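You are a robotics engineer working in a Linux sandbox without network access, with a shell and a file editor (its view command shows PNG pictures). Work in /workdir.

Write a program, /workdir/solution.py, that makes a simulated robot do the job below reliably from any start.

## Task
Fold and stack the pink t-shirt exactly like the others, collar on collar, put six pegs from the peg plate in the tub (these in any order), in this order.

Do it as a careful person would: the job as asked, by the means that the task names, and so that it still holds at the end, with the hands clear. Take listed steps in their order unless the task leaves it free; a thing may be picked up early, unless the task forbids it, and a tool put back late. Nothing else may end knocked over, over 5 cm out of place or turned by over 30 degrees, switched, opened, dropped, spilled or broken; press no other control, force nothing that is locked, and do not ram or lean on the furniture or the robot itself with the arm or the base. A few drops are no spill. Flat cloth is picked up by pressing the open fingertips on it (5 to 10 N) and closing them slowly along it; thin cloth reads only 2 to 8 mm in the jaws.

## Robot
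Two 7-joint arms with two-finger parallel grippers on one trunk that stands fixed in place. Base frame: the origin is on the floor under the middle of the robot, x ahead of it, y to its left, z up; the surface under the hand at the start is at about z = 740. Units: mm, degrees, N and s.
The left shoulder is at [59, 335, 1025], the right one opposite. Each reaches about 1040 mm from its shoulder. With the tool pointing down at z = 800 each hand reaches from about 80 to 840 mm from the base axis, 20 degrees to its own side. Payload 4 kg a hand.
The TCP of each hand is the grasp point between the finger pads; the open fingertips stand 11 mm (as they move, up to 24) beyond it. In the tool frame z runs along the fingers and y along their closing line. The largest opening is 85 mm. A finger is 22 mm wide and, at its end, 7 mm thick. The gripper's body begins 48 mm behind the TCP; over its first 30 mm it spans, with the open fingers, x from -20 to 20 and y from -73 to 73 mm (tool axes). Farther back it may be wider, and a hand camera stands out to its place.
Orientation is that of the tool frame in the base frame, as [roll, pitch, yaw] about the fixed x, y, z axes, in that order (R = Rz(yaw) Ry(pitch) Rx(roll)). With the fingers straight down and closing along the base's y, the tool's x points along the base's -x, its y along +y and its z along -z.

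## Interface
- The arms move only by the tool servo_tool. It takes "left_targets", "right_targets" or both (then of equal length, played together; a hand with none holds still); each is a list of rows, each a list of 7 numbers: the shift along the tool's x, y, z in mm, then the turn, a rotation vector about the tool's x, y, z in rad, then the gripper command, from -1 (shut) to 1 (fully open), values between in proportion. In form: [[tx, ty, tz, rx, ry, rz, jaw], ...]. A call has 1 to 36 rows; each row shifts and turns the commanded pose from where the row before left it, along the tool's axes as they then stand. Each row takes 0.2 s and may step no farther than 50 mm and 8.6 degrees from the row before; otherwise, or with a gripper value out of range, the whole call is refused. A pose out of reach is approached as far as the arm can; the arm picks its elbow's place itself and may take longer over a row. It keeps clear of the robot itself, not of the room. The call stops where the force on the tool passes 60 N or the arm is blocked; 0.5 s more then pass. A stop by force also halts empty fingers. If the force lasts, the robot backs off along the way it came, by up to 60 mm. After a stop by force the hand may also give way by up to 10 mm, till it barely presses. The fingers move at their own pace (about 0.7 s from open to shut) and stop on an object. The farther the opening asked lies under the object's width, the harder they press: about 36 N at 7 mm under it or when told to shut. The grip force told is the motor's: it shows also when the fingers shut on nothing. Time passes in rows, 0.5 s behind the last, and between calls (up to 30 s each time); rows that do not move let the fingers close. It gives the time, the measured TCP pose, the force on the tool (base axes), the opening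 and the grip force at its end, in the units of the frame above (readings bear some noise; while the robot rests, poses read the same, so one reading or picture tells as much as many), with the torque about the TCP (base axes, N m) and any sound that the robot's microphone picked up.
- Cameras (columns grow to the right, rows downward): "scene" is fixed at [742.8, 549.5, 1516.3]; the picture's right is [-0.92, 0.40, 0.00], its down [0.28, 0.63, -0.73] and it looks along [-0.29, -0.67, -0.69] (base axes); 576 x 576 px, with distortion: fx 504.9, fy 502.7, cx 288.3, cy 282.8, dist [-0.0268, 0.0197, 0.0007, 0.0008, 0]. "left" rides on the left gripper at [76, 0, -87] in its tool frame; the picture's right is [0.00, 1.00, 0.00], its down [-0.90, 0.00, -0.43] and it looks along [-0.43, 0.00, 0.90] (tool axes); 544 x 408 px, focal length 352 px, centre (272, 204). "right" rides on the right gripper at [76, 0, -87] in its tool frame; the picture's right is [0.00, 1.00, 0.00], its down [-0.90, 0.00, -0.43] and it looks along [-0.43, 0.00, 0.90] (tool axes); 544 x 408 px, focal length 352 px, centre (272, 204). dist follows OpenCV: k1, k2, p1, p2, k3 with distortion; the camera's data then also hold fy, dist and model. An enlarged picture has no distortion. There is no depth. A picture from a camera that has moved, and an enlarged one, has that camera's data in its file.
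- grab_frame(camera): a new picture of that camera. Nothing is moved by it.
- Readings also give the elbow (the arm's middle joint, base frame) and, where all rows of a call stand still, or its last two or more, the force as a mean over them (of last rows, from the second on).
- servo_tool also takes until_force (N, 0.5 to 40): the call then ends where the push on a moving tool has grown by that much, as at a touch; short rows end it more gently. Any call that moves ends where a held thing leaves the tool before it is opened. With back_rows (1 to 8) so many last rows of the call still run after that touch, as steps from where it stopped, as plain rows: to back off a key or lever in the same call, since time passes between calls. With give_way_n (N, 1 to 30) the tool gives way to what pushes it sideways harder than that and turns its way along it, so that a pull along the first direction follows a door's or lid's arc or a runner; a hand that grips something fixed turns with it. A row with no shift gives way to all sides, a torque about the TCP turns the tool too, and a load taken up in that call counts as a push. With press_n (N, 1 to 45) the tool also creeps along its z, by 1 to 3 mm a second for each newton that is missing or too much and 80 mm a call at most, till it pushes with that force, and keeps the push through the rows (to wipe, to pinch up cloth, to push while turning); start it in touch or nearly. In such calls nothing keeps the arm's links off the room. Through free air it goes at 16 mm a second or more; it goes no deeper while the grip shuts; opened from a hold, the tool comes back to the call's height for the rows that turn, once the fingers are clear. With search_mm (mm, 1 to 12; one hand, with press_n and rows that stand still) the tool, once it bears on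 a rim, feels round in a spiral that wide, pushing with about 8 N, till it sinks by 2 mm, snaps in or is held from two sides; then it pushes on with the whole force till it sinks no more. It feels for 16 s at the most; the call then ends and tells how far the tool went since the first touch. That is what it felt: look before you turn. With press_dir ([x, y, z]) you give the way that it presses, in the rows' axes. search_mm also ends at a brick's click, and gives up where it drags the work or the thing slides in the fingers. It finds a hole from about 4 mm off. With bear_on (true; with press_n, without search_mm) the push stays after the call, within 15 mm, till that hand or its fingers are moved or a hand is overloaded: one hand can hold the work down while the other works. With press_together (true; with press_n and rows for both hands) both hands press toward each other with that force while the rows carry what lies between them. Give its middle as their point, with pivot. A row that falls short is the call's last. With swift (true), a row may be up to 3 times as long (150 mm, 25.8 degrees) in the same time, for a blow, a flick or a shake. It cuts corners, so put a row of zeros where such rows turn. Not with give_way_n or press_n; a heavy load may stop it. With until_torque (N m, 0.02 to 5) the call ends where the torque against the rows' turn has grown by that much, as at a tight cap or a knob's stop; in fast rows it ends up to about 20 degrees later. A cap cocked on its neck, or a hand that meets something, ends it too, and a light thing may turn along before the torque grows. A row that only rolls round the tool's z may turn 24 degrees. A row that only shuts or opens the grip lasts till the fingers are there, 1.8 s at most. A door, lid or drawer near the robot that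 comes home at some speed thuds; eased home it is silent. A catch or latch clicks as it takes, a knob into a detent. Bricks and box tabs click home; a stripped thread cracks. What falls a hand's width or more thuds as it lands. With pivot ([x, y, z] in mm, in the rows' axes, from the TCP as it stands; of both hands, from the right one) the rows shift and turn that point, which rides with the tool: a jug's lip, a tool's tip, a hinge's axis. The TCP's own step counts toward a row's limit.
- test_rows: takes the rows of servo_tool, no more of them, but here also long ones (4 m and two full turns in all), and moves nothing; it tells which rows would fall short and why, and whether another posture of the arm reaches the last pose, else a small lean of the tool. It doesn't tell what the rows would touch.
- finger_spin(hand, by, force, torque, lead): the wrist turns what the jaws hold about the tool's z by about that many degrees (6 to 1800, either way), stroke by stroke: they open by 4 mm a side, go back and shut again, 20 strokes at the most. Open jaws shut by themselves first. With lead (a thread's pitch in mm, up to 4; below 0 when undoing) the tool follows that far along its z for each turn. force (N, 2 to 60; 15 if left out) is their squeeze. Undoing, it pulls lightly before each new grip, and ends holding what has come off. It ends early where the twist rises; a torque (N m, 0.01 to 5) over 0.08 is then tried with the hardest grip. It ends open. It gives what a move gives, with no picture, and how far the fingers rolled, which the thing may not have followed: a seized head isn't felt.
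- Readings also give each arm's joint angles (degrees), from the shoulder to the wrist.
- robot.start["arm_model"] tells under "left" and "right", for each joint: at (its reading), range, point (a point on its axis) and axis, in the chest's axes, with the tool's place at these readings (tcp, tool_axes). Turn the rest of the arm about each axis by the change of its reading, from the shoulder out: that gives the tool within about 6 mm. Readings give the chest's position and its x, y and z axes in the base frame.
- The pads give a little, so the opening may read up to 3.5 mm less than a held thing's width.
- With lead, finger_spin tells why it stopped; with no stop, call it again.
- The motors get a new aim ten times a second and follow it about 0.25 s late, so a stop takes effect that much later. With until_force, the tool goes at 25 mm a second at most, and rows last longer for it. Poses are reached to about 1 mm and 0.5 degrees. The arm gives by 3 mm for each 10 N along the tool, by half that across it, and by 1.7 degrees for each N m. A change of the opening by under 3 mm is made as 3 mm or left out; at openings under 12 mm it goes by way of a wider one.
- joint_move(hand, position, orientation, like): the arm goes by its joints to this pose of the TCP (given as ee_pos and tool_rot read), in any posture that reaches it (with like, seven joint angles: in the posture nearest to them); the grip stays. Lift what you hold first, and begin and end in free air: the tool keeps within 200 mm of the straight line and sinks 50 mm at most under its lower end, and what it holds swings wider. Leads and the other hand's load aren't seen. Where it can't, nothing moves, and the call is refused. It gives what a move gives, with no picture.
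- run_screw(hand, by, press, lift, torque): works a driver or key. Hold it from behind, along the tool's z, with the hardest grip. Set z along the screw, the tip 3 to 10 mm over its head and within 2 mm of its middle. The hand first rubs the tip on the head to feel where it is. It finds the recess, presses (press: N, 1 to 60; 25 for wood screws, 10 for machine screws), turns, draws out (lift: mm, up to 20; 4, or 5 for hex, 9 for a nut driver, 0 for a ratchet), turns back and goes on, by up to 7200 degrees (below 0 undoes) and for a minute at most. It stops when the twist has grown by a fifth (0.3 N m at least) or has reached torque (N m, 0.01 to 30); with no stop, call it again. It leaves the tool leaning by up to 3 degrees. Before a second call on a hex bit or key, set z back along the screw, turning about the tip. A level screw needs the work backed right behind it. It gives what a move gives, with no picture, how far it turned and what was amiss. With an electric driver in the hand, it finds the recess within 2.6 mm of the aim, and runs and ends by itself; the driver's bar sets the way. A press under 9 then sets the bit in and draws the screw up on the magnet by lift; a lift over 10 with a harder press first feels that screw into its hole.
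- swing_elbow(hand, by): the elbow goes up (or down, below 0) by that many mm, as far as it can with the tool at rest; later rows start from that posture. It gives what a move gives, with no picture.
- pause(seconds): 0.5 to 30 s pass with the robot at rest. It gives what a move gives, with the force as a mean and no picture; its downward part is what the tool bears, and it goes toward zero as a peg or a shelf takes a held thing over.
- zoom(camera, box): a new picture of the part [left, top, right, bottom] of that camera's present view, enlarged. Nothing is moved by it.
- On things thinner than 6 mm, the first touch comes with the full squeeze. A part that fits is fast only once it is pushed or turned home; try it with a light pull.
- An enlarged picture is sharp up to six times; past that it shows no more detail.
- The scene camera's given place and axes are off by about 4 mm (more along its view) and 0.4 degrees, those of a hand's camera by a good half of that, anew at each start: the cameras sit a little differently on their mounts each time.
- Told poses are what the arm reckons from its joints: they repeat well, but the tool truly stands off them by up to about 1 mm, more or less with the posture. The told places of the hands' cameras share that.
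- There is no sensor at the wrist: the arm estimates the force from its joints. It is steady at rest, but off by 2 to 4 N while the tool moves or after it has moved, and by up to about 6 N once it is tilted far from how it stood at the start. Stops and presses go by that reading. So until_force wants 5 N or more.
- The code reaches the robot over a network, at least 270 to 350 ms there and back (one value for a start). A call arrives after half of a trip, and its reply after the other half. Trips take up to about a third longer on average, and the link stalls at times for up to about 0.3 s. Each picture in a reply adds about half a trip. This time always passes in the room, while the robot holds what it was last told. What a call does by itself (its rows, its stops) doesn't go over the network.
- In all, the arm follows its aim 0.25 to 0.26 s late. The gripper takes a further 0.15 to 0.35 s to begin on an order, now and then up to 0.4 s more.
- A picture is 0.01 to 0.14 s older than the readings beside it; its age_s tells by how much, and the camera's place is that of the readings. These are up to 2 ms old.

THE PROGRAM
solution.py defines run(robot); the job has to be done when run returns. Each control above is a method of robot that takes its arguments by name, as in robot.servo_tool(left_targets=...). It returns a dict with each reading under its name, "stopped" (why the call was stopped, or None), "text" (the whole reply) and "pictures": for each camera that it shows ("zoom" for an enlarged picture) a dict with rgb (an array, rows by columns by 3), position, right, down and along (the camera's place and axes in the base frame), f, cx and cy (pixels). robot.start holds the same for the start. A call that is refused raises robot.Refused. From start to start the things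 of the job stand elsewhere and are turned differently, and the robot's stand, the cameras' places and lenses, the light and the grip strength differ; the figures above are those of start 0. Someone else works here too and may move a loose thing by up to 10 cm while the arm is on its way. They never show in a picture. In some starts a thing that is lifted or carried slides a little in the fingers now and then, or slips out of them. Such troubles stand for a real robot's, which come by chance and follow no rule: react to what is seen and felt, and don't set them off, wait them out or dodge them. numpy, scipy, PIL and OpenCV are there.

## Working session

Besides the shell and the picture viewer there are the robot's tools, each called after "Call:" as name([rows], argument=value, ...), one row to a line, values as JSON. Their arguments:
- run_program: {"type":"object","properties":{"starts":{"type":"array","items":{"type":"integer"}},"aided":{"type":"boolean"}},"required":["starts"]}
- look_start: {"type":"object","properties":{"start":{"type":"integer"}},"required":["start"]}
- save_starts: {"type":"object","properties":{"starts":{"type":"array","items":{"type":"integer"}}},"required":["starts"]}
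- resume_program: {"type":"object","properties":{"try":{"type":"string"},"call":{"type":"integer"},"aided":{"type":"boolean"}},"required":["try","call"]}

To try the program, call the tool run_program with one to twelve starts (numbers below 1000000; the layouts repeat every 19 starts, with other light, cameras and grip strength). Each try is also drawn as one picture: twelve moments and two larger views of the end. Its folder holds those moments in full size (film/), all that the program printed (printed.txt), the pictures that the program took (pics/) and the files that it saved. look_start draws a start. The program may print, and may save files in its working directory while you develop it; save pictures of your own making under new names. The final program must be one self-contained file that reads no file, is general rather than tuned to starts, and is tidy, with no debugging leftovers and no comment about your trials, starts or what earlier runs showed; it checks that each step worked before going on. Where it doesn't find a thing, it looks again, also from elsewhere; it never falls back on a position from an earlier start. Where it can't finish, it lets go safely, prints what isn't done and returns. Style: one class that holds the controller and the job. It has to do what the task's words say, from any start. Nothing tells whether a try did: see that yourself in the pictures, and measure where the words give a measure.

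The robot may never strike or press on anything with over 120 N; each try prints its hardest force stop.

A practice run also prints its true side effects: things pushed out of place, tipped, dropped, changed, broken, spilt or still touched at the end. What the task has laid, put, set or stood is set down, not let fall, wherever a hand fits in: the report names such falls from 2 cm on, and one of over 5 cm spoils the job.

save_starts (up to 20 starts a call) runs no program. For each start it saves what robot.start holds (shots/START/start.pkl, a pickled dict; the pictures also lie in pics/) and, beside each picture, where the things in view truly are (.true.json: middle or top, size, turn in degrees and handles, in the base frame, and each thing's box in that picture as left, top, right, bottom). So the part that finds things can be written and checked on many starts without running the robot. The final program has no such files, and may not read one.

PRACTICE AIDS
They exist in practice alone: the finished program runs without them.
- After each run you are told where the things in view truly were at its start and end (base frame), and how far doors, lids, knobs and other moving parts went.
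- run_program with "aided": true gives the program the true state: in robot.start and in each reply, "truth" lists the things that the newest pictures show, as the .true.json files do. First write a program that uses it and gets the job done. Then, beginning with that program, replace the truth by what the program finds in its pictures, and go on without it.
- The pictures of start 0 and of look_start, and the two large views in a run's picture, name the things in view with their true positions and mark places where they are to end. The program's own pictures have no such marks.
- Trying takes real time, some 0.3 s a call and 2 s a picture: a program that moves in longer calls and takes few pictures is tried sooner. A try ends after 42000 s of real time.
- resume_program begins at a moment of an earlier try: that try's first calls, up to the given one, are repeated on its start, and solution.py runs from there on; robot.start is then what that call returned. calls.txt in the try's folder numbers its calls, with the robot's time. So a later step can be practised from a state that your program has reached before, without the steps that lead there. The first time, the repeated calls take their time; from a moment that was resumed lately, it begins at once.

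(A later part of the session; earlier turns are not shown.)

Call:
run_program(starts=[19016,380225,58904,779071,14774,97851,633337,4768,228022,893006,1717,503513])

```text
start 19016: the program ran to its end; ended at 529 s after 210 calls; force stops 0; side effects: none; picture: runs/038_start19016/film.png
truly, at the start (base frame, mm): pink t-shirt middle [774.0, 98.0, 772.0], its own corners (two of the hem, then the upper outer ends) [[852.0, 108.0, 741.0], [781.0, 95.0, 741.0], [717.0, 194.0, 741.0], [834.0, 26.0, 741.0]], the middle of its top edge [688.0, 115.0, 745.0], 20% lying open; peg middle [344.0, 8.0, 752.0], turned -179.0 degrees; tub top [579.0, 161.0, 744.0], turned -21.0 degrees; peg middle [345.0, 123.0, 752.0], turned 0.0 degrees; peg middle [354.0, -29.0, 752.0], turned 3.0 degrees; peg middle [349.0, 47.0, 752.0], turned 7.0 degrees; peg middle [335.0, 160.0, 752.0], turned -174.0 degrees; peg middle [339.0, 84.0, 752.0], turned -177.0 degrees; grooved post middle [550.0, 415.0, 829.0], turned -90.0 degrees; grooved post middle [550.0, 465.0, 829.0], turned -90.0 degrees; grooved post middle [550.0, 515.0, 829.0], turned -90.0 degrees; corner knob middle [470.0, 410.0, 752.0], turned -90.0 degrees; peg plate middle [344.0, 66.0, 745.0], turned -177.0 degrees; tub middle [579.0, 161.0, 778.0], turned -21.0 degrees; corner knob middle [470.0, 465.0, 752.0], turned -90.0 degrees; top frame middle [350.0, 420.0, 745.0], turned -90.0 degrees
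truly, at the end (base frame, mm): pink t-shirt middle [402.0, -540.0, 800.0], its own corners (two of the hem, then the upper outer ends) [[482.0, -514.0, 793.0], [417.0, -583.0, 792.0], [483.0, -537.0, 800.0], [436.0, -566.0, 790.0]], the middle of its top edge [526.0, -575.0, 769.0], 30% lying open; peg middle [576.0, 156.0, 752.0], turned -56.0 degrees; tub top [583.0, 164.0, 744.0], turned -22.0 degrees; peg middle [590.0, 155.0, 768.0], turned 21.0 degrees; peg middle [581.0, 176.0, 768.0], turned -165.0 degrees; peg middle [576.0, 157.0, 784.0], turned -53.0 degrees; peg middle [593.0, 175.0, 784.0], turned 124.0 degrees; folded blue t-shirt middle [407.0, -540.0, 775.0], turned -109.0 degrees; folded yellow t-shirt middle [416.0, -538.0, 754.0], turned -112.0 degrees; peg plate middle [346.0, 58.0, 745.0], turned -177.0 degrees; clothes tray middle [413.0, -538.0, 746.0], turned -111.0 degrees

start 380225: the program ran to its end; ended at 526 s after 208 calls; force stops 0; side effects: none; picture: runs/038_start380225/film.png
truly, at the start (base frame, mm): pink t-shirt middle [774.0, 98.0, 772.0], its own corners (two of the hem, then the upper outer ends) [[852.0, 108.0, 741.0], [781.0, 95.0, 741.0], [717.0, 194.0, 741.0], [834.0, 26.0, 741.0]], the middle of its top edge [688.0, 115.0, 745.0], 20% lying open; peg middle [344.0, 8.0, 752.0], turned -179.0 degrees; tub top [579.0, 161.0, 744.0], turned -21.0 degrees; peg middle [345.0, 123.0, 752.0], turned 0.0 degrees; peg middle [354.0, -29.0, 752.0], turned 3.0 degrees; peg middle [349.0, 47.0, 752.0], turned 7.0 degrees; peg middle [335.0, 160.0, 752.0], turned -174.0 degrees; peg middle [339.0, 84.0, 752.0], turned -177.0 degrees; tub middle [579.0, 161.0, 778.0], turned -21.0 degrees;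 peg plate middle [344.0, 66.0, 745.0], turned -177.0 degrees; grooved post middle [550.0, 415.0, 829.0], turned -90.0 degrees; leaflet middle [819.0, -290.0, 873.0], turned -90.0 degrees; grooved post middle [550.0, 465.0, 829.0], turned -90.0 degrees; corner knob middle [470.0, 410.0, 752.0], turned -90.0 degrees; top frame middle [350.0, 420.0, 745.0], turned -90.0 degrees; grooved post middle [550.0, 515.0, 829.0], turned -90.0 degrees
truly, at the end (base frame, mm): pink t-shirt middle [392.0, -538.0, 801.0], its own corners (two of the hem, then the upper outer ends) [[475.0, -508.0, 799.0], [432.0, -573.0, 790.0], [458.0, -534.0, 809.0], [428.0, -587.0, 796.0]], the middle of its top edge [509.0, -582.0, 787.0], 28% lying open; peg middle [571.0, 150.0, 752.0], turned -54.0 degrees; tub top [574.0, 157.0, 744.0], turned -21.0 degrees; peg middle [587.0, 165.0, 753.0], turned 127.0 degrees; peg middle [580.0, 142.0, 768.0], turned 11.0 degrees; peg middle [575.0, 159.0, 769.0], turned -169.0 degrees; peg middle [565.0, 144.0, 785.0], turned -50.0 degrees; peg middle [582.0, 162.0, 786.0], turned 127.0 degrees; folded blue t-shirt middle [411.0, -544.0, 775.0], turned -110.0 degrees; folded yellow t-shirt middle [420.0, -541.0, 754.0], turned -112.0 degrees; peg plate middle [344.0, 66.0, 745.0], turned -177.0 degrees; clothes tray middle [417.0, -542.0, 746.0], turned -111.0 degrees

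start 58904: the program ran to its end; ended at 508 s after 203 calls; force stops 0; side effects: none; picture: runs/038_start58904/film.png
truly, at the start (base frame, mm): pink t-shirt middle [737.0, 227.0, 772.0], its own corners (two of the hem, then the upper outer ends) [[816.0, 216.0, 741.0], [743.0, 222.0, 741.0], [708.0, 333.0, 741.0], [776.0, 140.0, 741.0]], the middle of its top edge [659.0, 265.0, 745.0], 21% lying open; peg middle [352.0, 322.0, 752.0], turned 167.0 degrees; tub top [537.0, 312.0, 744.0], turned -1.0 degrees; peg middle [335.0, 248.0, 752.0], turned 171.0 degrees; peg middle [318.0, 174.0, 752.0], turned 164.0 degrees; peg middle [334.0, 209.0, 752.0], turned -13.0 degrees; peg middle [351.0, 283.0, 752.0], turned -15.0 degrees; peg middle [317.0, 135.0, 752.0], turned -10.0 degrees; grooved post middle [500.0, 565.0, 829.0], turned -90.0 degrees; grooved post middle [500.0, 615.0, 829.0], turned -90.0 degrees; grooved post middle [500.0, 665.0, 829.0], turned -90.0 degrees; corner knob middle [420.0, 560.0, 752.0], turned -90.0 degrees; tub middle [537.0, 312.0, 778.0], turned -1.0 degrees; corner knob middle [420.0, 615.0, 752.0], turned -90.0 degrees; top frame middle [300.0, 570.0, 745.0], turned -90.0 degrees; peg plate middle [335.0, 228.0, 745.0], turned -13.0 degrees
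truly, at the end (base frame, mm): pink t-shirt middle [359.0, -427.0, 802.0], its own corners (two of the hem, then the upper outer ends) [[402.0, -412.0, 798.0], [423.0, -455.0, 791.0], [384.0, -372.0, 816.0], [428.0, -479.0, 795.0]], the middle of its top edge [483.0, -412.0, 785.0], 27% lying open; peg middle [531.0, 293.0, 752.0], turned -36.0 degrees; tub top [532.0, 301.0, 744.0], turned 1.0 degrees; peg middle [537.0, 315.0, 753.0], turned 154.0 degrees; peg middle [541.0, 287.0, 768.0], turned 30.0 degrees; peg middle [531.0, 301.0, 769.0], turned -150.0 degrees; peg middle [521.0, 283.0, 784.0], turned -36.0 degrees; peg middle [535.0, 305.0, 785.0], turned 141.0 degrees; folded blue t-shirt middle [366.0, -431.0, 775.0], turned -82.0 degrees; peg plate middle [335.0, 228.0, 745.0], turned -13.0 degrees; folded yellow t-shirt middle [378.0, -421.0, 754.0], turned -85.0 degrees; clothes tray middle [371.0, -426.0, 746.0], turned -83.0 degrees

start 779071: the program ran to its end; ended at 523 s after 206 calls; force stops 0; side effects: none; picture: runs/038_start779071/film.png
truly, at the start (base frame, mm): pink t-shirt middle [864.0, 110.0, 772.0], its own corners (two of the hem, then the upper outer ends) [[943.0, 112.0, 741.0], [870.0, 106.0, 741.0], [818.0, 211.0, 741.0], [916.0, 31.0, 741.0]], the middle of its top edge [781.0, 136.0, 745.0], 20% lying open; peg middle [496.0, 196.0, 752.0], turned 135.0 degrees; peg middle [443.0, 142.0, 752.0], turned 139.0 degrees; peg middle [389.0, 88.0, 752.0], turned 132.0 degrees; peg middle [368.0, 56.0, 752.0], turned -42.0 degrees; peg middle [421.0, 109.0, 752.0], turned -45.0 degrees; peg middle [475.0, 163.0, 752.0], turned -47.0 degrees; grooved post middle [600.0, 415.0, 829.0], turned -90.0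 degrees; grooved post middle [600.0, 465.0, 829.0], turned -90.0 degrees; corner knob middle [520.0, 410.0, 752.0], turned -90.0 degrees; top frame middle [400.0, 420.0, 745.0], turned -90.0 degrees; tub middle [646.0, 45.0, 778.0], turned -8.0 degrees; peg plate middle [432.0, 126.0, 745.0], turned -45.0 degrees; grooved post middle [600.0, 515.0, 829.0], turned -90.0 degrees; corner knob middle [520.0, 465.0, 752.0], turned -90.0 degrees; corner knob middle [520.0, 520.0, 752.0], turned -90.0 degrees
truly, at the end (base frame, mm): pink t-shirt middle [437.0, -630.0, 802.0], its own corners (two of the hem, then the upper outer ends) [[515.0, -630.0, 787.0], [478.0, -690.0, 799.0], [478.0, -596.0, 807.0], [472.0, -671.0, 805.0]], the middle of its top edge [553.0, -667.0, 787.0], 28% lying open; peg middle [635.0, 38.0, 752.0], turned -57.0 degrees; tub top [641.0, 43.0, 744.0], turned -9.0 degrees; peg middle [650.0, 53.0, 753.0], turned 126.0 degrees; peg middle [644.0, 26.0, 768.0], turned 3.0 degrees; peg middle [647.0, 44.0, 769.0], turned -177.0 degrees; peg middle [632.0, 32.0, 784.0], turned -60.0 degrees; peg middle [649.0, 45.0, 785.0], turned 118.0 degrees; peg plate middle [432.0, 126.0, 745.0], turned -45.0 degrees

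start 14774: the program ran to its end; ended at 600 s after 248 calls; force stops 0; side effects: none; picture: runs/038_start14774/film.png
truly, at the start (base frame, mm): pink t-shirt middle [843.0, -286.0, 772.0], its own corners (two of the hem, then the upper outer ends) [[919.0, -264.0, 741.0], [851.0, -288.0, 741.0], [772.0, -202.0, 741.0], [915.0, -349.0, 741.0]], the middle of its top edge [757.0, -284.0, 745.0], 20% lying open; peg middle [405.0, -319.0, 752.0], turned 13.0 degrees; peg middle [391.0, -244.0, 752.0], turned 10.0 degrees; peg middle [362.0, -133.0, 752.0], turned -170.0 degrees; peg middle [376.0, -208.0, 752.0], turned -166.0 degrees; peg middle [390.0, -283.0, 752.0], turned -173.0 degrees; peg middle [377.0, -169.0, 752.0], turned 8.0 degrees; top frame middle [400.0, 70.0, 745.0], turned -90.0 degrees; grooved post middle [600.0, 65.0, 829.0], turned -90.0 degrees; corner knob middle [520.0, 60.0, 752.0], turned -90.0 degrees; peg plate middle [384.0, -226.0, 745.0], turned 10.0 degrees; grooved post middle [600.0, 115.0, 829.0], turned -90.0 degrees; corner knob middle [520.0, 115.0, 752.0], turned -90.0 degrees; grooved post middle [600.0, 165.0, 829.0], turned -90.0 degrees; corner knob middle [520.0, 170.0, 752.0], turned -90.0 degrees; tub middle [636.0, -279.0, 778.0], turned -5.0 degrees
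truly, at the end (base frame, mm): peg middle [649.0, -286.0, 768.0], turned 40.0 degrees; peg middle [632.0, -272.0, 768.0], turned -136.0 degrees; peg middle [635.0, -292.0, 784.0], turned -29.0 degrees; peg middle [645.0, -270.0, 784.0], turned 146.0 degrees; grooved post middle [600.0, 165.0, 829.0], turned -90.0 degrees; grooved post middle [600.0, 115.0, 829.0], turned -90.0 degrees; peg plate middle [384.0, -226.0, 745.0], turned 10.0 degrees; corner knob middle [520.0, 170.0, 752.0], turned -90.0 degrees; grooved post middle [600.0, 65.0, 829.0], turned -90.0 degrees; corner knob middle [520.0, 115.0, 752.0], turned -90.0 degrees

start 97851: the program ran to its end; ended at 527 s after 212 calls; force stops 0; side effects: none; picture: runs/038_start97851/film.png
truly, at the start (base frame, mm): pink t-shirt middle [765.0, -65.0, 772.0], its own corners (two of the hem, then the upper outer ends) [[844.0, -64.0, 741.0], [771.0, -69.0, 741.0], [719.0, 36.0, 741.0], [817.0, -144.0, 741.0]], the middle of its top edge [682.0, -39.0, 745.0], 21% lying open; peg middle [393.0, -45.0, 752.0], turned -165.0 degrees; tub top [590.0, -16.0, 744.0], turned -11.0 degrees; peg middle [389.0, -6.0, 752.0], turned 18.0 degrees; peg middle [412.0, -79.0, 752.0], turned 21.0 degrees; peg middle [365.0, 66.0, 752.0], turned 16.0 degrees; peg middle [345.0, 100.0, 752.0], turned -162.0 degrees; peg middle [369.0, 27.0, 752.0], turned -158.0 degrees; grooved post middle [550.0, 315.0, 829.0], turned -90.0 degrees; tub middle [590.0, -16.0, 778.0], turned -11.0 degrees; grooved post middle [550.0, 365.0, 829.0], turned -90.0 degrees; peg plate middle [379.0, 10.0, 745.0], turned 18.0 degrees; corner knob middle [470.0, 310.0, 752.0], turned -90.0 degrees; top frame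 middle [350.0, 320.0, 745.0], turned -90.0 degrees; grooved post middle [550.0, 415.0, 829.0], turned -90.0 degrees; corner knob middle [470.0, 365.0, 752.0], turned -90.0 degrees
truly, at the end (base frame, mm): pink t-shirt middle [413.0, -699.0, 804.0], its own corners (two of the hem, then the upper outer ends) [[485.0, -691.0, 787.0], [456.0, -732.0, 795.0], [462.0, -652.0, 816.0], [444.0, -756.0, 804.0]], the middle of its top edge [546.0, -722.0, 787.0], 27% lying open; peg middle [597.0, -23.0, 752.0], turned -4.0 degrees; tub top [593.0, -17.0, 744.0], turned -10.0 degrees; peg middle [591.0, 0.0, 753.0], turned -173.0 degrees; peg middle [607.0, -23.0, 768.0], turned 62.0 degrees; peg middle [590.0, -18.0, 769.0], turned -118.0 degrees; peg middle [596.0, -32.0, 784.0], turned -2.0 degrees; peg middle [588.0, -3.0, 785.0], turned 176.0 degrees; grooved post middle [550.0, 415.0, 829.0], turned -90.0 degrees; grooved post middle [550.0, 365.0, 829.0], turned -90.0 degrees; grooved post middle [550.0, 315.0, 829.0], turned -90.0 degrees; corner knob middle [470.0, 420.0, 752.0], turned -90.0 degrees; peg plate middle [379.0, 10.0, 745.0], turned 18.0 degrees; corner knob middle [470.0, 365.0, 752.0], turned -90.0 degrees; corner knob middle [470.0, 310.0, 752.0], turned -90.0 degrees

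start 633337: the program ran to its end; ended at 497 s after 204 calls; force stops 0; side effects: none; picture: runs/038_start633337/film.png
truly, at the start (base frame, mm): pink t-shirt middle [749.0, 424.0, 772.0], its own corners (two of the hem, then the upper outer ends) [[828.0, 427.0, 741.0], [756.0, 420.0, 741.0], [701.0, 523.0, 741.0], [803.0, 346.0, 741.0]], the middle of its top edge [665.0, 447.0, 745.0], 21% lying open; peg middle [369.0, 451.0, 752.0], turned -34.0 degrees; tub top [552.0, 426.0, 744.0], turned 1.0 degrees; peg middle [292.0, 320.0, 752.0], turned -31.0 degrees; peg middle [331.0, 385.0, 752.0], turned -27.0 degrees; peg middle [305.0, 356.0, 752.0], turned 147.0 degrees; peg middle [382.0, 487.0, 752.0], turned 152.0 degrees; peg middle [343.0, 422.0, 752.0], turned 149.0 degrees; tub middle [552.0, 426.0, 778.0], turned 1.0 degrees; peg plate middle [337.0, 403.0, 745.0], turned 149.0 degrees; grooved post middle [500.0, 765.0, 829.0], turned -90.0 degrees; folded blue t-shirt middle [364.0, -213.0, 775.0], turned -89.0 degrees; folded yellow t-shirt middle [374.0, -209.0, 754.0], turned -91.0 degrees; grooved post middle [500.0, 815.0, 829.0], turned -90.0 degrees; corner knob middle [420.0, 760.0, 752.0], turned -90.0 degrees; clothes tray middle [369.0, -208.0, 746.0], turned -90.0 degrees
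truly, at the end (base frame, mm): pink t-shirt middle [340.0, -217.0, 800.0], its own corners (two of the hem, then the upper outer ends) [[417.0, -178.0, 796.0], [413.0, -245.0, 805.0], [390.0, -198.0, 812.0], [382.0, -252.0, 801.0]], the middle of its top edge [459.0, -217.0, 787.0], 27% lying open; peg middle [557.0, 408.0, 752.0], turned -24.0 degrees; tub top [560.0, 420.0, 744.0], turned 1.0 degrees; peg middle [561.0, 430.0, 752.0], turned 153.0 degrees; peg middle [567.0, 413.0, 768.0], turned 43.0 degrees; peg middle [556.0, 429.0, 768.0], turned -137.0 degrees; peg middle [558.0, 408.0, 784.0], turned -28.0 degrees; peg middle [564.0, 428.0, 784.0], turned 152.0 degrees; folded blue t-shirt middle [363.0, -211.0, 775.0], turned -88.0 degrees; folded yellow t-shirt middle [374.0, -206.0, 754.0], turned -90.0 degrees; peg plate middle [337.0, 404.0, 745.0], turned 149.0 degrees; clothes tray middle [368.0, -206.0, 746.0], turned -89.0 degrees

start 4768: the program ran to its end; ended at 519 s after 205 calls; force stops 0; side effects: none; picture: runs/038_start4768/film.png
truly, at the start (base frame, mm): pink t-shirt middle [844.0, 43.0, 772.0], its own corners (two of the hem, then the upper outer ends) [[921.0, 62.0, 741.0], [851.0, 40.0, 741.0], [777.0, 130.0, 741.0], [912.0, -23.0, 741.0]], the middle of its top edge [757.0, 49.0, 745.0], 21% lying open; peg middle [385.0, -14.0, 752.0], turned 129.0 degrees; tub top [643.0, -17.0, 744.0], turned 8.0 degrees; peg middle [476.0, 54.0, 752.0], turned -52.0 degrees; peg middle [419.0, 4.0, 752.0], turned -45.0 degrees; peg middle [361.0, -45.0, 752.0], turned -49.0 degrees; peg middle [500.0, 85.0, 752.0], turned 134.0 degrees; peg middle [442.0, 35.0, 752.0], turned 131.0 degrees; grooved post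 middle [600.0, 365.0, 829.0], turned -90.0 degrees; grooved post middle [600.0, 415.0, 829.0], turned -90.0 degrees; corner knob middle [520.0, 360.0, 752.0], turned -90.0 degrees; top frame middle [400.0, 370.0, 745.0], turned -90.0 degrees; grooved post middle [600.0, 465.0, 829.0], turned -90.0 degrees; corner knob middle [520.0, 415.0, 752.0], turned -90.0 degrees; peg plate middle [430.0, 20.0, 745.0], turned 131.0 degrees; corner knob middle [520.0, 470.0, 752.0], turned -90.0 degrees
truly, at the end (base frame, mm): pink t-shirt middle [429.0, -644.0, 803.0], its own corners (two of the hem, then the upper outer ends) [[488.0, -597.0, 787.0], [475.0, -657.0, 795.0], [484.0, -624.0, 800.0], [486.0, -673.0, 800.0]], the middle of its top edge [550.0, -628.0, 787.0], 26% lying open; peg middle [644.0, -24.0, 752.0], turned 174.0 degrees; tub top [646.0, -19.0, 744.0], turned 7.0 degrees; peg middle [651.0, -7.0, 753.0], turned -9.0 degrees; peg middle [650.0, -31.0, 769.0], turned 63.0 degrees; peg middle [628.0, -10.0, 768.0], turned 61.0 degrees; peg middle [641.0, -44.0, 783.0], turned 159.0 degrees; peg middle [648.0, -12.0, 787.0], turned 171.0 degrees; grooved post middle [600.0, 465.0, 829.0], turned -90.0 degrees; grooved post middle [600.0, 415.0, 829.0], turned -90.0 degrees; grooved post middle [600.0, 365.0, 829.0], turned -90.0 degrees; peg plate middle [430.0, 20.0, 745.0], turned 131.0 degrees; corner knob middle [520.0, 470.0, 752.0], turned -90.0 degrees; corner knob middle [520.0, 415.0, 752.0], turned -90.0 degrees; top frame middle [400.0, 370.0, 745.0], turned -90.0 degrees

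start 228022: the program ran to its end; ended at 529 s after 206 calls; force stops 0; side effects: none; picture: runs/038_start228022/film.png
truly, at the start (base frame, mm): pink t-shirt middle [829.0, 50.0, 772.0], its own corners (two of the hem, then the upper outer ends) [[908.0, 52.0, 741.0], [835.0, 46.0, 741.0], [783.0, 150.0, 741.0], [881.0, -29.0, 741.0]], the middle of its top edge [746.0, 75.0, 745.0], 20% lying open; peg middle [448.0, -13.0, 752.0], turned 7.0 degrees; tub top [640.0, 89.0, 744.0], turned 2.0 degrees; peg middle [452.0, -89.0, 752.0], turned 3.0 degrees; peg middle [434.0, 101.0, 752.0], turned -174.0 degrees; peg middle [438.0, 25.0, 752.0], turned -177.0 degrees; peg middle [442.0, -51.0, 752.0], turned -179.0 degrees; peg middle [444.0, 63.0, 752.0], turned 0.0 degrees; grooved post middle [600.0, 365.0, 829.0], turned -90.0 degrees; grooved post middle [600.0, 415.0, 829.0], turned -90.0 degrees; tub middle [640.0, 89.0, 778.0], turned 2.0 degrees; corner knob middle [520.0, 360.0, 752.0], turned -90.0 degrees; top frame middle [400.0, 370.0, 745.0], turned -90.0 degrees; grooved post middle [600.0, 465.0, 829.0], turned -90.0 degrees; corner knob middle [520.0, 415.0, 752.0], turned -90.0 degrees; peg plate middle [443.0, 6.0, 745.0], turned -177.0 degrees
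truly, at the end (base frame, mm): pink t-shirt middle [459.0, -646.0, 801.0], its own corners (two of the hem, then the upper outer ends) [[546.0, -641.0, 793.0], [497.0, -718.0, 798.0], [527.0, -641.0, 810.0], [502.0, -688.0, 799.0]], the middle of its top edge [576.0, -664.0, 787.0], 28% lying open; peg middle [638.0, 83.0, 752.0], turned -52.0 degrees; tub top [643.0, 92.0, 744.0], turned 2.0 degrees; peg middle [653.0, 99.0, 752.0], turned 120.0 degrees; peg middle [645.0, 80.0, 768.0], turned 14.0 degrees; peg middle [639.0, 107.0, 768.0], turned -169.0 degrees; peg middle [635.0, 83.0, 784.0], turned -56.0 degrees; peg middle [654.0, 99.0, 784.0], turned 117.0 degrees; peg plate middle [444.0, 1.0, 745.0], turned -177.0 degrees; folded blue t-shirt middle [489.0, -652.0, 775.0], turned -101.0 degrees; folded yellow t-shirt middle [499.0, -654.0, 754.0], turned -103.0 degrees; clothes tray middle [495.0, -649.0, 746.0], turned -102.0 degrees

start 893006: the program ran to its end; ended at 232 s after 82 calls; force stops 0; side effects: none; picture: runs/038_start893006/film.png
truly, at the start (base frame, mm): pink t-shirt middle [934.0, -155.0, 772.0], its own corners (two of the hem, then the upper outer ends) [[1012.0, -140.0, 741.0], [941.0, -158.0, 741.0], [872.0, -64.0, 741.0], [999.0, -224.0, 741.0]], the middle of its top edge [848.0, -144.0, 745.0], 21% lying open; peg middle [468.0, -137.0, 752.0], turned -1.0 degrees; tub top [741.0, -193.0, 744.0], turned -13.0 degrees; peg middle [461.0, -213.0, 752.0], turned -5.0 degrees; peg middle [456.0, -174.0, 752.0], turned 173.0 degrees; peg middle [475.0, -61.0, 752.0], turned -8.0 degrees; peg middle [470.0, -23.0, 752.0], turned 178.0 degrees; peg middle [463.0, -98.0, 752.0], turned 175.0 degrees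; peg plate middle [465.0, -118.0, 745.0], turned 175.0 degrees; top frame middle [500.0, 170.0, 745.0], turned -90.0 degrees; corner knob middle [620.0, 160.0, 752.0], turned -90.0 degrees; grooved post middle [700.0, 165.0, 829.0], turned -90.0 degrees; corner knob middle [620.0, 215.0, 752.0], turned -90.0 degrees; grooved post middle [700.0, 215.0, 829.0], turned -90.0 degrees; corner knob middle [620.0, 270.0, 752.0], turned -90.0 degrees; tub middle [741.0, -193.0, 778.0], turned -13.0 degrees
truly, at the end (base frame, mm): pink t-shirt middle [674.0, -613.0, 752.0], its own corners (two of the hem, then the upper outer ends) [[731.0, -694.0, 742.0], [818.0, -582.0, 741.0], [837.0, -543.0, 741.0], [416.0, -632.0, 755.0]], the middle of its top edge [622.0, -529.0, 742.0], 46% lying open; peg middle [468.0, -137.0, 752.0], turned -1.0 degrees; tub top [741.0, -193.0, 744.0], turned -13.0 degrees; peg middle [461.0, -213.0, 752.0], turned -5.0 degrees; peg middle [456.0, -174.0, 752.0], turned 173.0 degrees; peg middle [475.0, -61.0, 752.0], turned -8.0 degrees; peg middle [470.0, -23.0, 752.0], turned 178.0 degrees; peg middle [463.0, -98.0, 752.0], turned 175.0 degrees; leaflet middle [969.0, -540.0, 873.0], turned -90.0 degrees; napkin middle [895.0, -900.0, 767.0], its own corners [[894.0, -936.0, 740.0], [944.0, -898.0, 741.0], [862.0, -773.0, 749.0], [795.0, -882.0, 740.0]], 22% lying open; folded blue t-shirt middle [585.0, -813.0, 775.0], turned -105.0 degrees; folded yellow t-shirt middle [594.0, -813.0, 754.0], turned -107.0 degrees; clothes tray middle [591.0, -810.0, 746.0], turned -106.0 degrees; tub middle [741.0, -193.0, 778.0], turned -13.0 degrees
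Not done: folding and stacking the pink shirt, putting the pegs in the tub (a place was out of reach)

start 1717: the program ran to its end; ended at 518 s after 203 calls; force stops 0; side effects: none; picture: runs/038_start1717/film.png
truly, at the start (base frame, mm): pink t-shirt middle [768.0, 307.0, 772.0], its own corners (two of the hem, then the upper outer ends) [[847.0, 314.0, 741.0], [775.0, 303.0, 741.0], [715.0, 403.0, 741.0], [826.0, 232.0, 741.0]], the middle of its top edge [684.0, 326.0, 745.0], 21% lying open; peg middle [321.0, 401.0, 752.0], turned -174.0 degrees; tub top [601.0, 249.0, 744.0], turned -1.0 degrees; peg middle [349.0, 213.0, 752.0], turned 9.0 degrees; peg middle [333.0, 364.0, 752.0], turned 4.0 degrees; peg middle [341.0, 289.0, 752.0], turned 6.0 degrees; peg middle [329.0, 325.0, 752.0], turned -170.0 degrees; peg middle [337.0, 250.0, 752.0], turned -177.0 degrees; grooved post middle [550.0, 615.0, 829.0], turned -90.0 degrees; grooved post middle [550.0, 665.0, 829.0], turned -90.0 degrees; grooved post middle [550.0, 715.0, 829.0], turned -90.0 degrees; corner knob middle [470.0, 610.0, 752.0], turned -90.0 degrees; corner knob middle [470.0, 665.0, 752.0], turned -90.0 degrees; corner knob middle [470.0, 720.0, 752.0], turned -90.0 degrees; top frame middle [350.0, 620.0, 745.0], turned -90.0 degrees; peg plate middle [335.0, 307.0, 745.0], turned 6.0 degrees
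truly, at the end (base frame, mm): pink t-shirt middle [389.0, -389.0, 800.0], its own corners (two of the hem, then the upper outer ends) [[420.0, -387.0, 802.0], [437.0, -425.0, 791.0], [426.0, -336.0, 811.0], [446.0, -446.0, 786.0]], the middle of its top edge [519.0, -408.0, 778.0], 28% lying open; tub top [602.0, 242.0, 744.0], turned 0.0 degrees; peg middle [610.0, 255.0, 753.0], turned 142.0 degrees; peg middle [608.0, 228.0, 768.0], turned 20.0 degrees; peg middle [601.0, 244.0, 769.0], turned -160.0 degrees; peg middle [594.0, 227.0, 784.0], turned -43.0 degrees; peg middle [609.0, 247.0, 785.0], turned 136.0 degrees; folded blue t-shirt middle [398.0, -396.0, 775.0], turned -101.0 degrees; peg plate middle [335.0, 307.0, 745.0], turned 6.0 degrees; folded yellow t-shirt middle [408.0, -398.0, 754.0], turned -104.0 degrees; clothes tray middle [404.0, -393.0, 746.0], turned -102.0 degrees

start 503513: the program ran to its end; ended at 574 s after 212 calls; force stops 0; side effects: none; picture: runs/038_start503513/film.png
truly, at the start (base frame, mm): pink t-shirt middle [807.0, -11.0, 772.0], its own corners (two of the hem, then the upper outer ends) [[887.0, -12.0, 741.0], [814.0, -15.0, 741.0], [765.0, 91.0, 741.0], [857.0, -92.0, 741.0]], the middle of its top edge [725.0, 17.0, 745.0], 21% lying open; peg middle [386.0, 28.0, 752.0], turned 67.0 degrees; tub top [585.0, 0.0, 744.0], turned -5.0 degrees; peg middle [418.0, 5.0, 752.0], turned -116.0 degrees; peg middle [348.0, 35.0, 752.0], turned -109.0 degrees; peg middle [456.0, -2.0, 752.0], turned 70.0 degrees; peg middle [316.0, 58.0, 752.0], turned 65.0 degrees; peg middle [278.0, 66.0, 752.0], turned -113.0 degrees; grooved post middle [550.0, 315.0, 829.0], turned -90.0 degrees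; grooved post middle [550.0, 365.0, 829.0], turned -90.0 degrees; grooved post middle [550.0, 415.0, 829.0], turned -90.0 degrees; corner knob middle [470.0, 310.0, 752.0], turned -90.0 degrees; corner knob middle [470.0, 365.0, 752.0], turned -90.0 degrees; top frame middle [350.0, 320.0, 745.0], turned -90.0 degrees; corner knob middle [470.0, 420.0, 752.0], turned -90.0 degrees; tub middle [585.0, 0.0, 778.0], turned -5.0 degrees
truly, at the end (base frame, mm): peg middle [597.0, -9.0, 752.0], turned -2.0 degrees; tub top [593.0, -1.0, 744.0], turned -5.0 degrees; peg middle [595.0, 9.0, 752.0], turned 178.0 degrees; peg middle [603.0, -6.0, 768.0], turned 65.0 degrees; peg middle [584.0, 0.0, 768.0], turned -109.0 degrees; peg middle [592.0, -12.0, 784.0], turned -4.0 degrees; peg middle [591.0, 10.0, 784.0], turned 174.0 degrees; grooved post middle [550.0, 415.0, 829.0], turned -90.0 degrees; grooved post middle [550.0, 365.0, 829.0], turned -90.0 degrees; grooved post middle [550.0, 315.0, 829.0], turned -90.0 degrees; peg plate middle [367.0, 32.0, 745.0], turned 67.0 degrees; corner knob middle [470.0, 420.0, 752.0], turned -90.0 degrees; corner knob middle [470.0, 365.0, 752.0], turned -90.0 degrees
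```

```bash
cd /workdir && ls runs | tail -20 && wc -l src/*.py solution.py
```

```text
036_start388
036_start390
036_start393
036_start395
036_start396
036_start500003
036_start777781
037_start123457
038_start14774
038_start1717
038_start19016
038_start228022
038_start380225
038_start4768
038_start503513
038_start58904
038_start633337
038_start779071
038_start893006
038_start97851
   149 src/a_head.py
   125 src/b_see.py
   282 src/c_arm.py
   552 src/d_job.py
   115 src/e_pegs.py
  1204 solution.py
  2427 total
```

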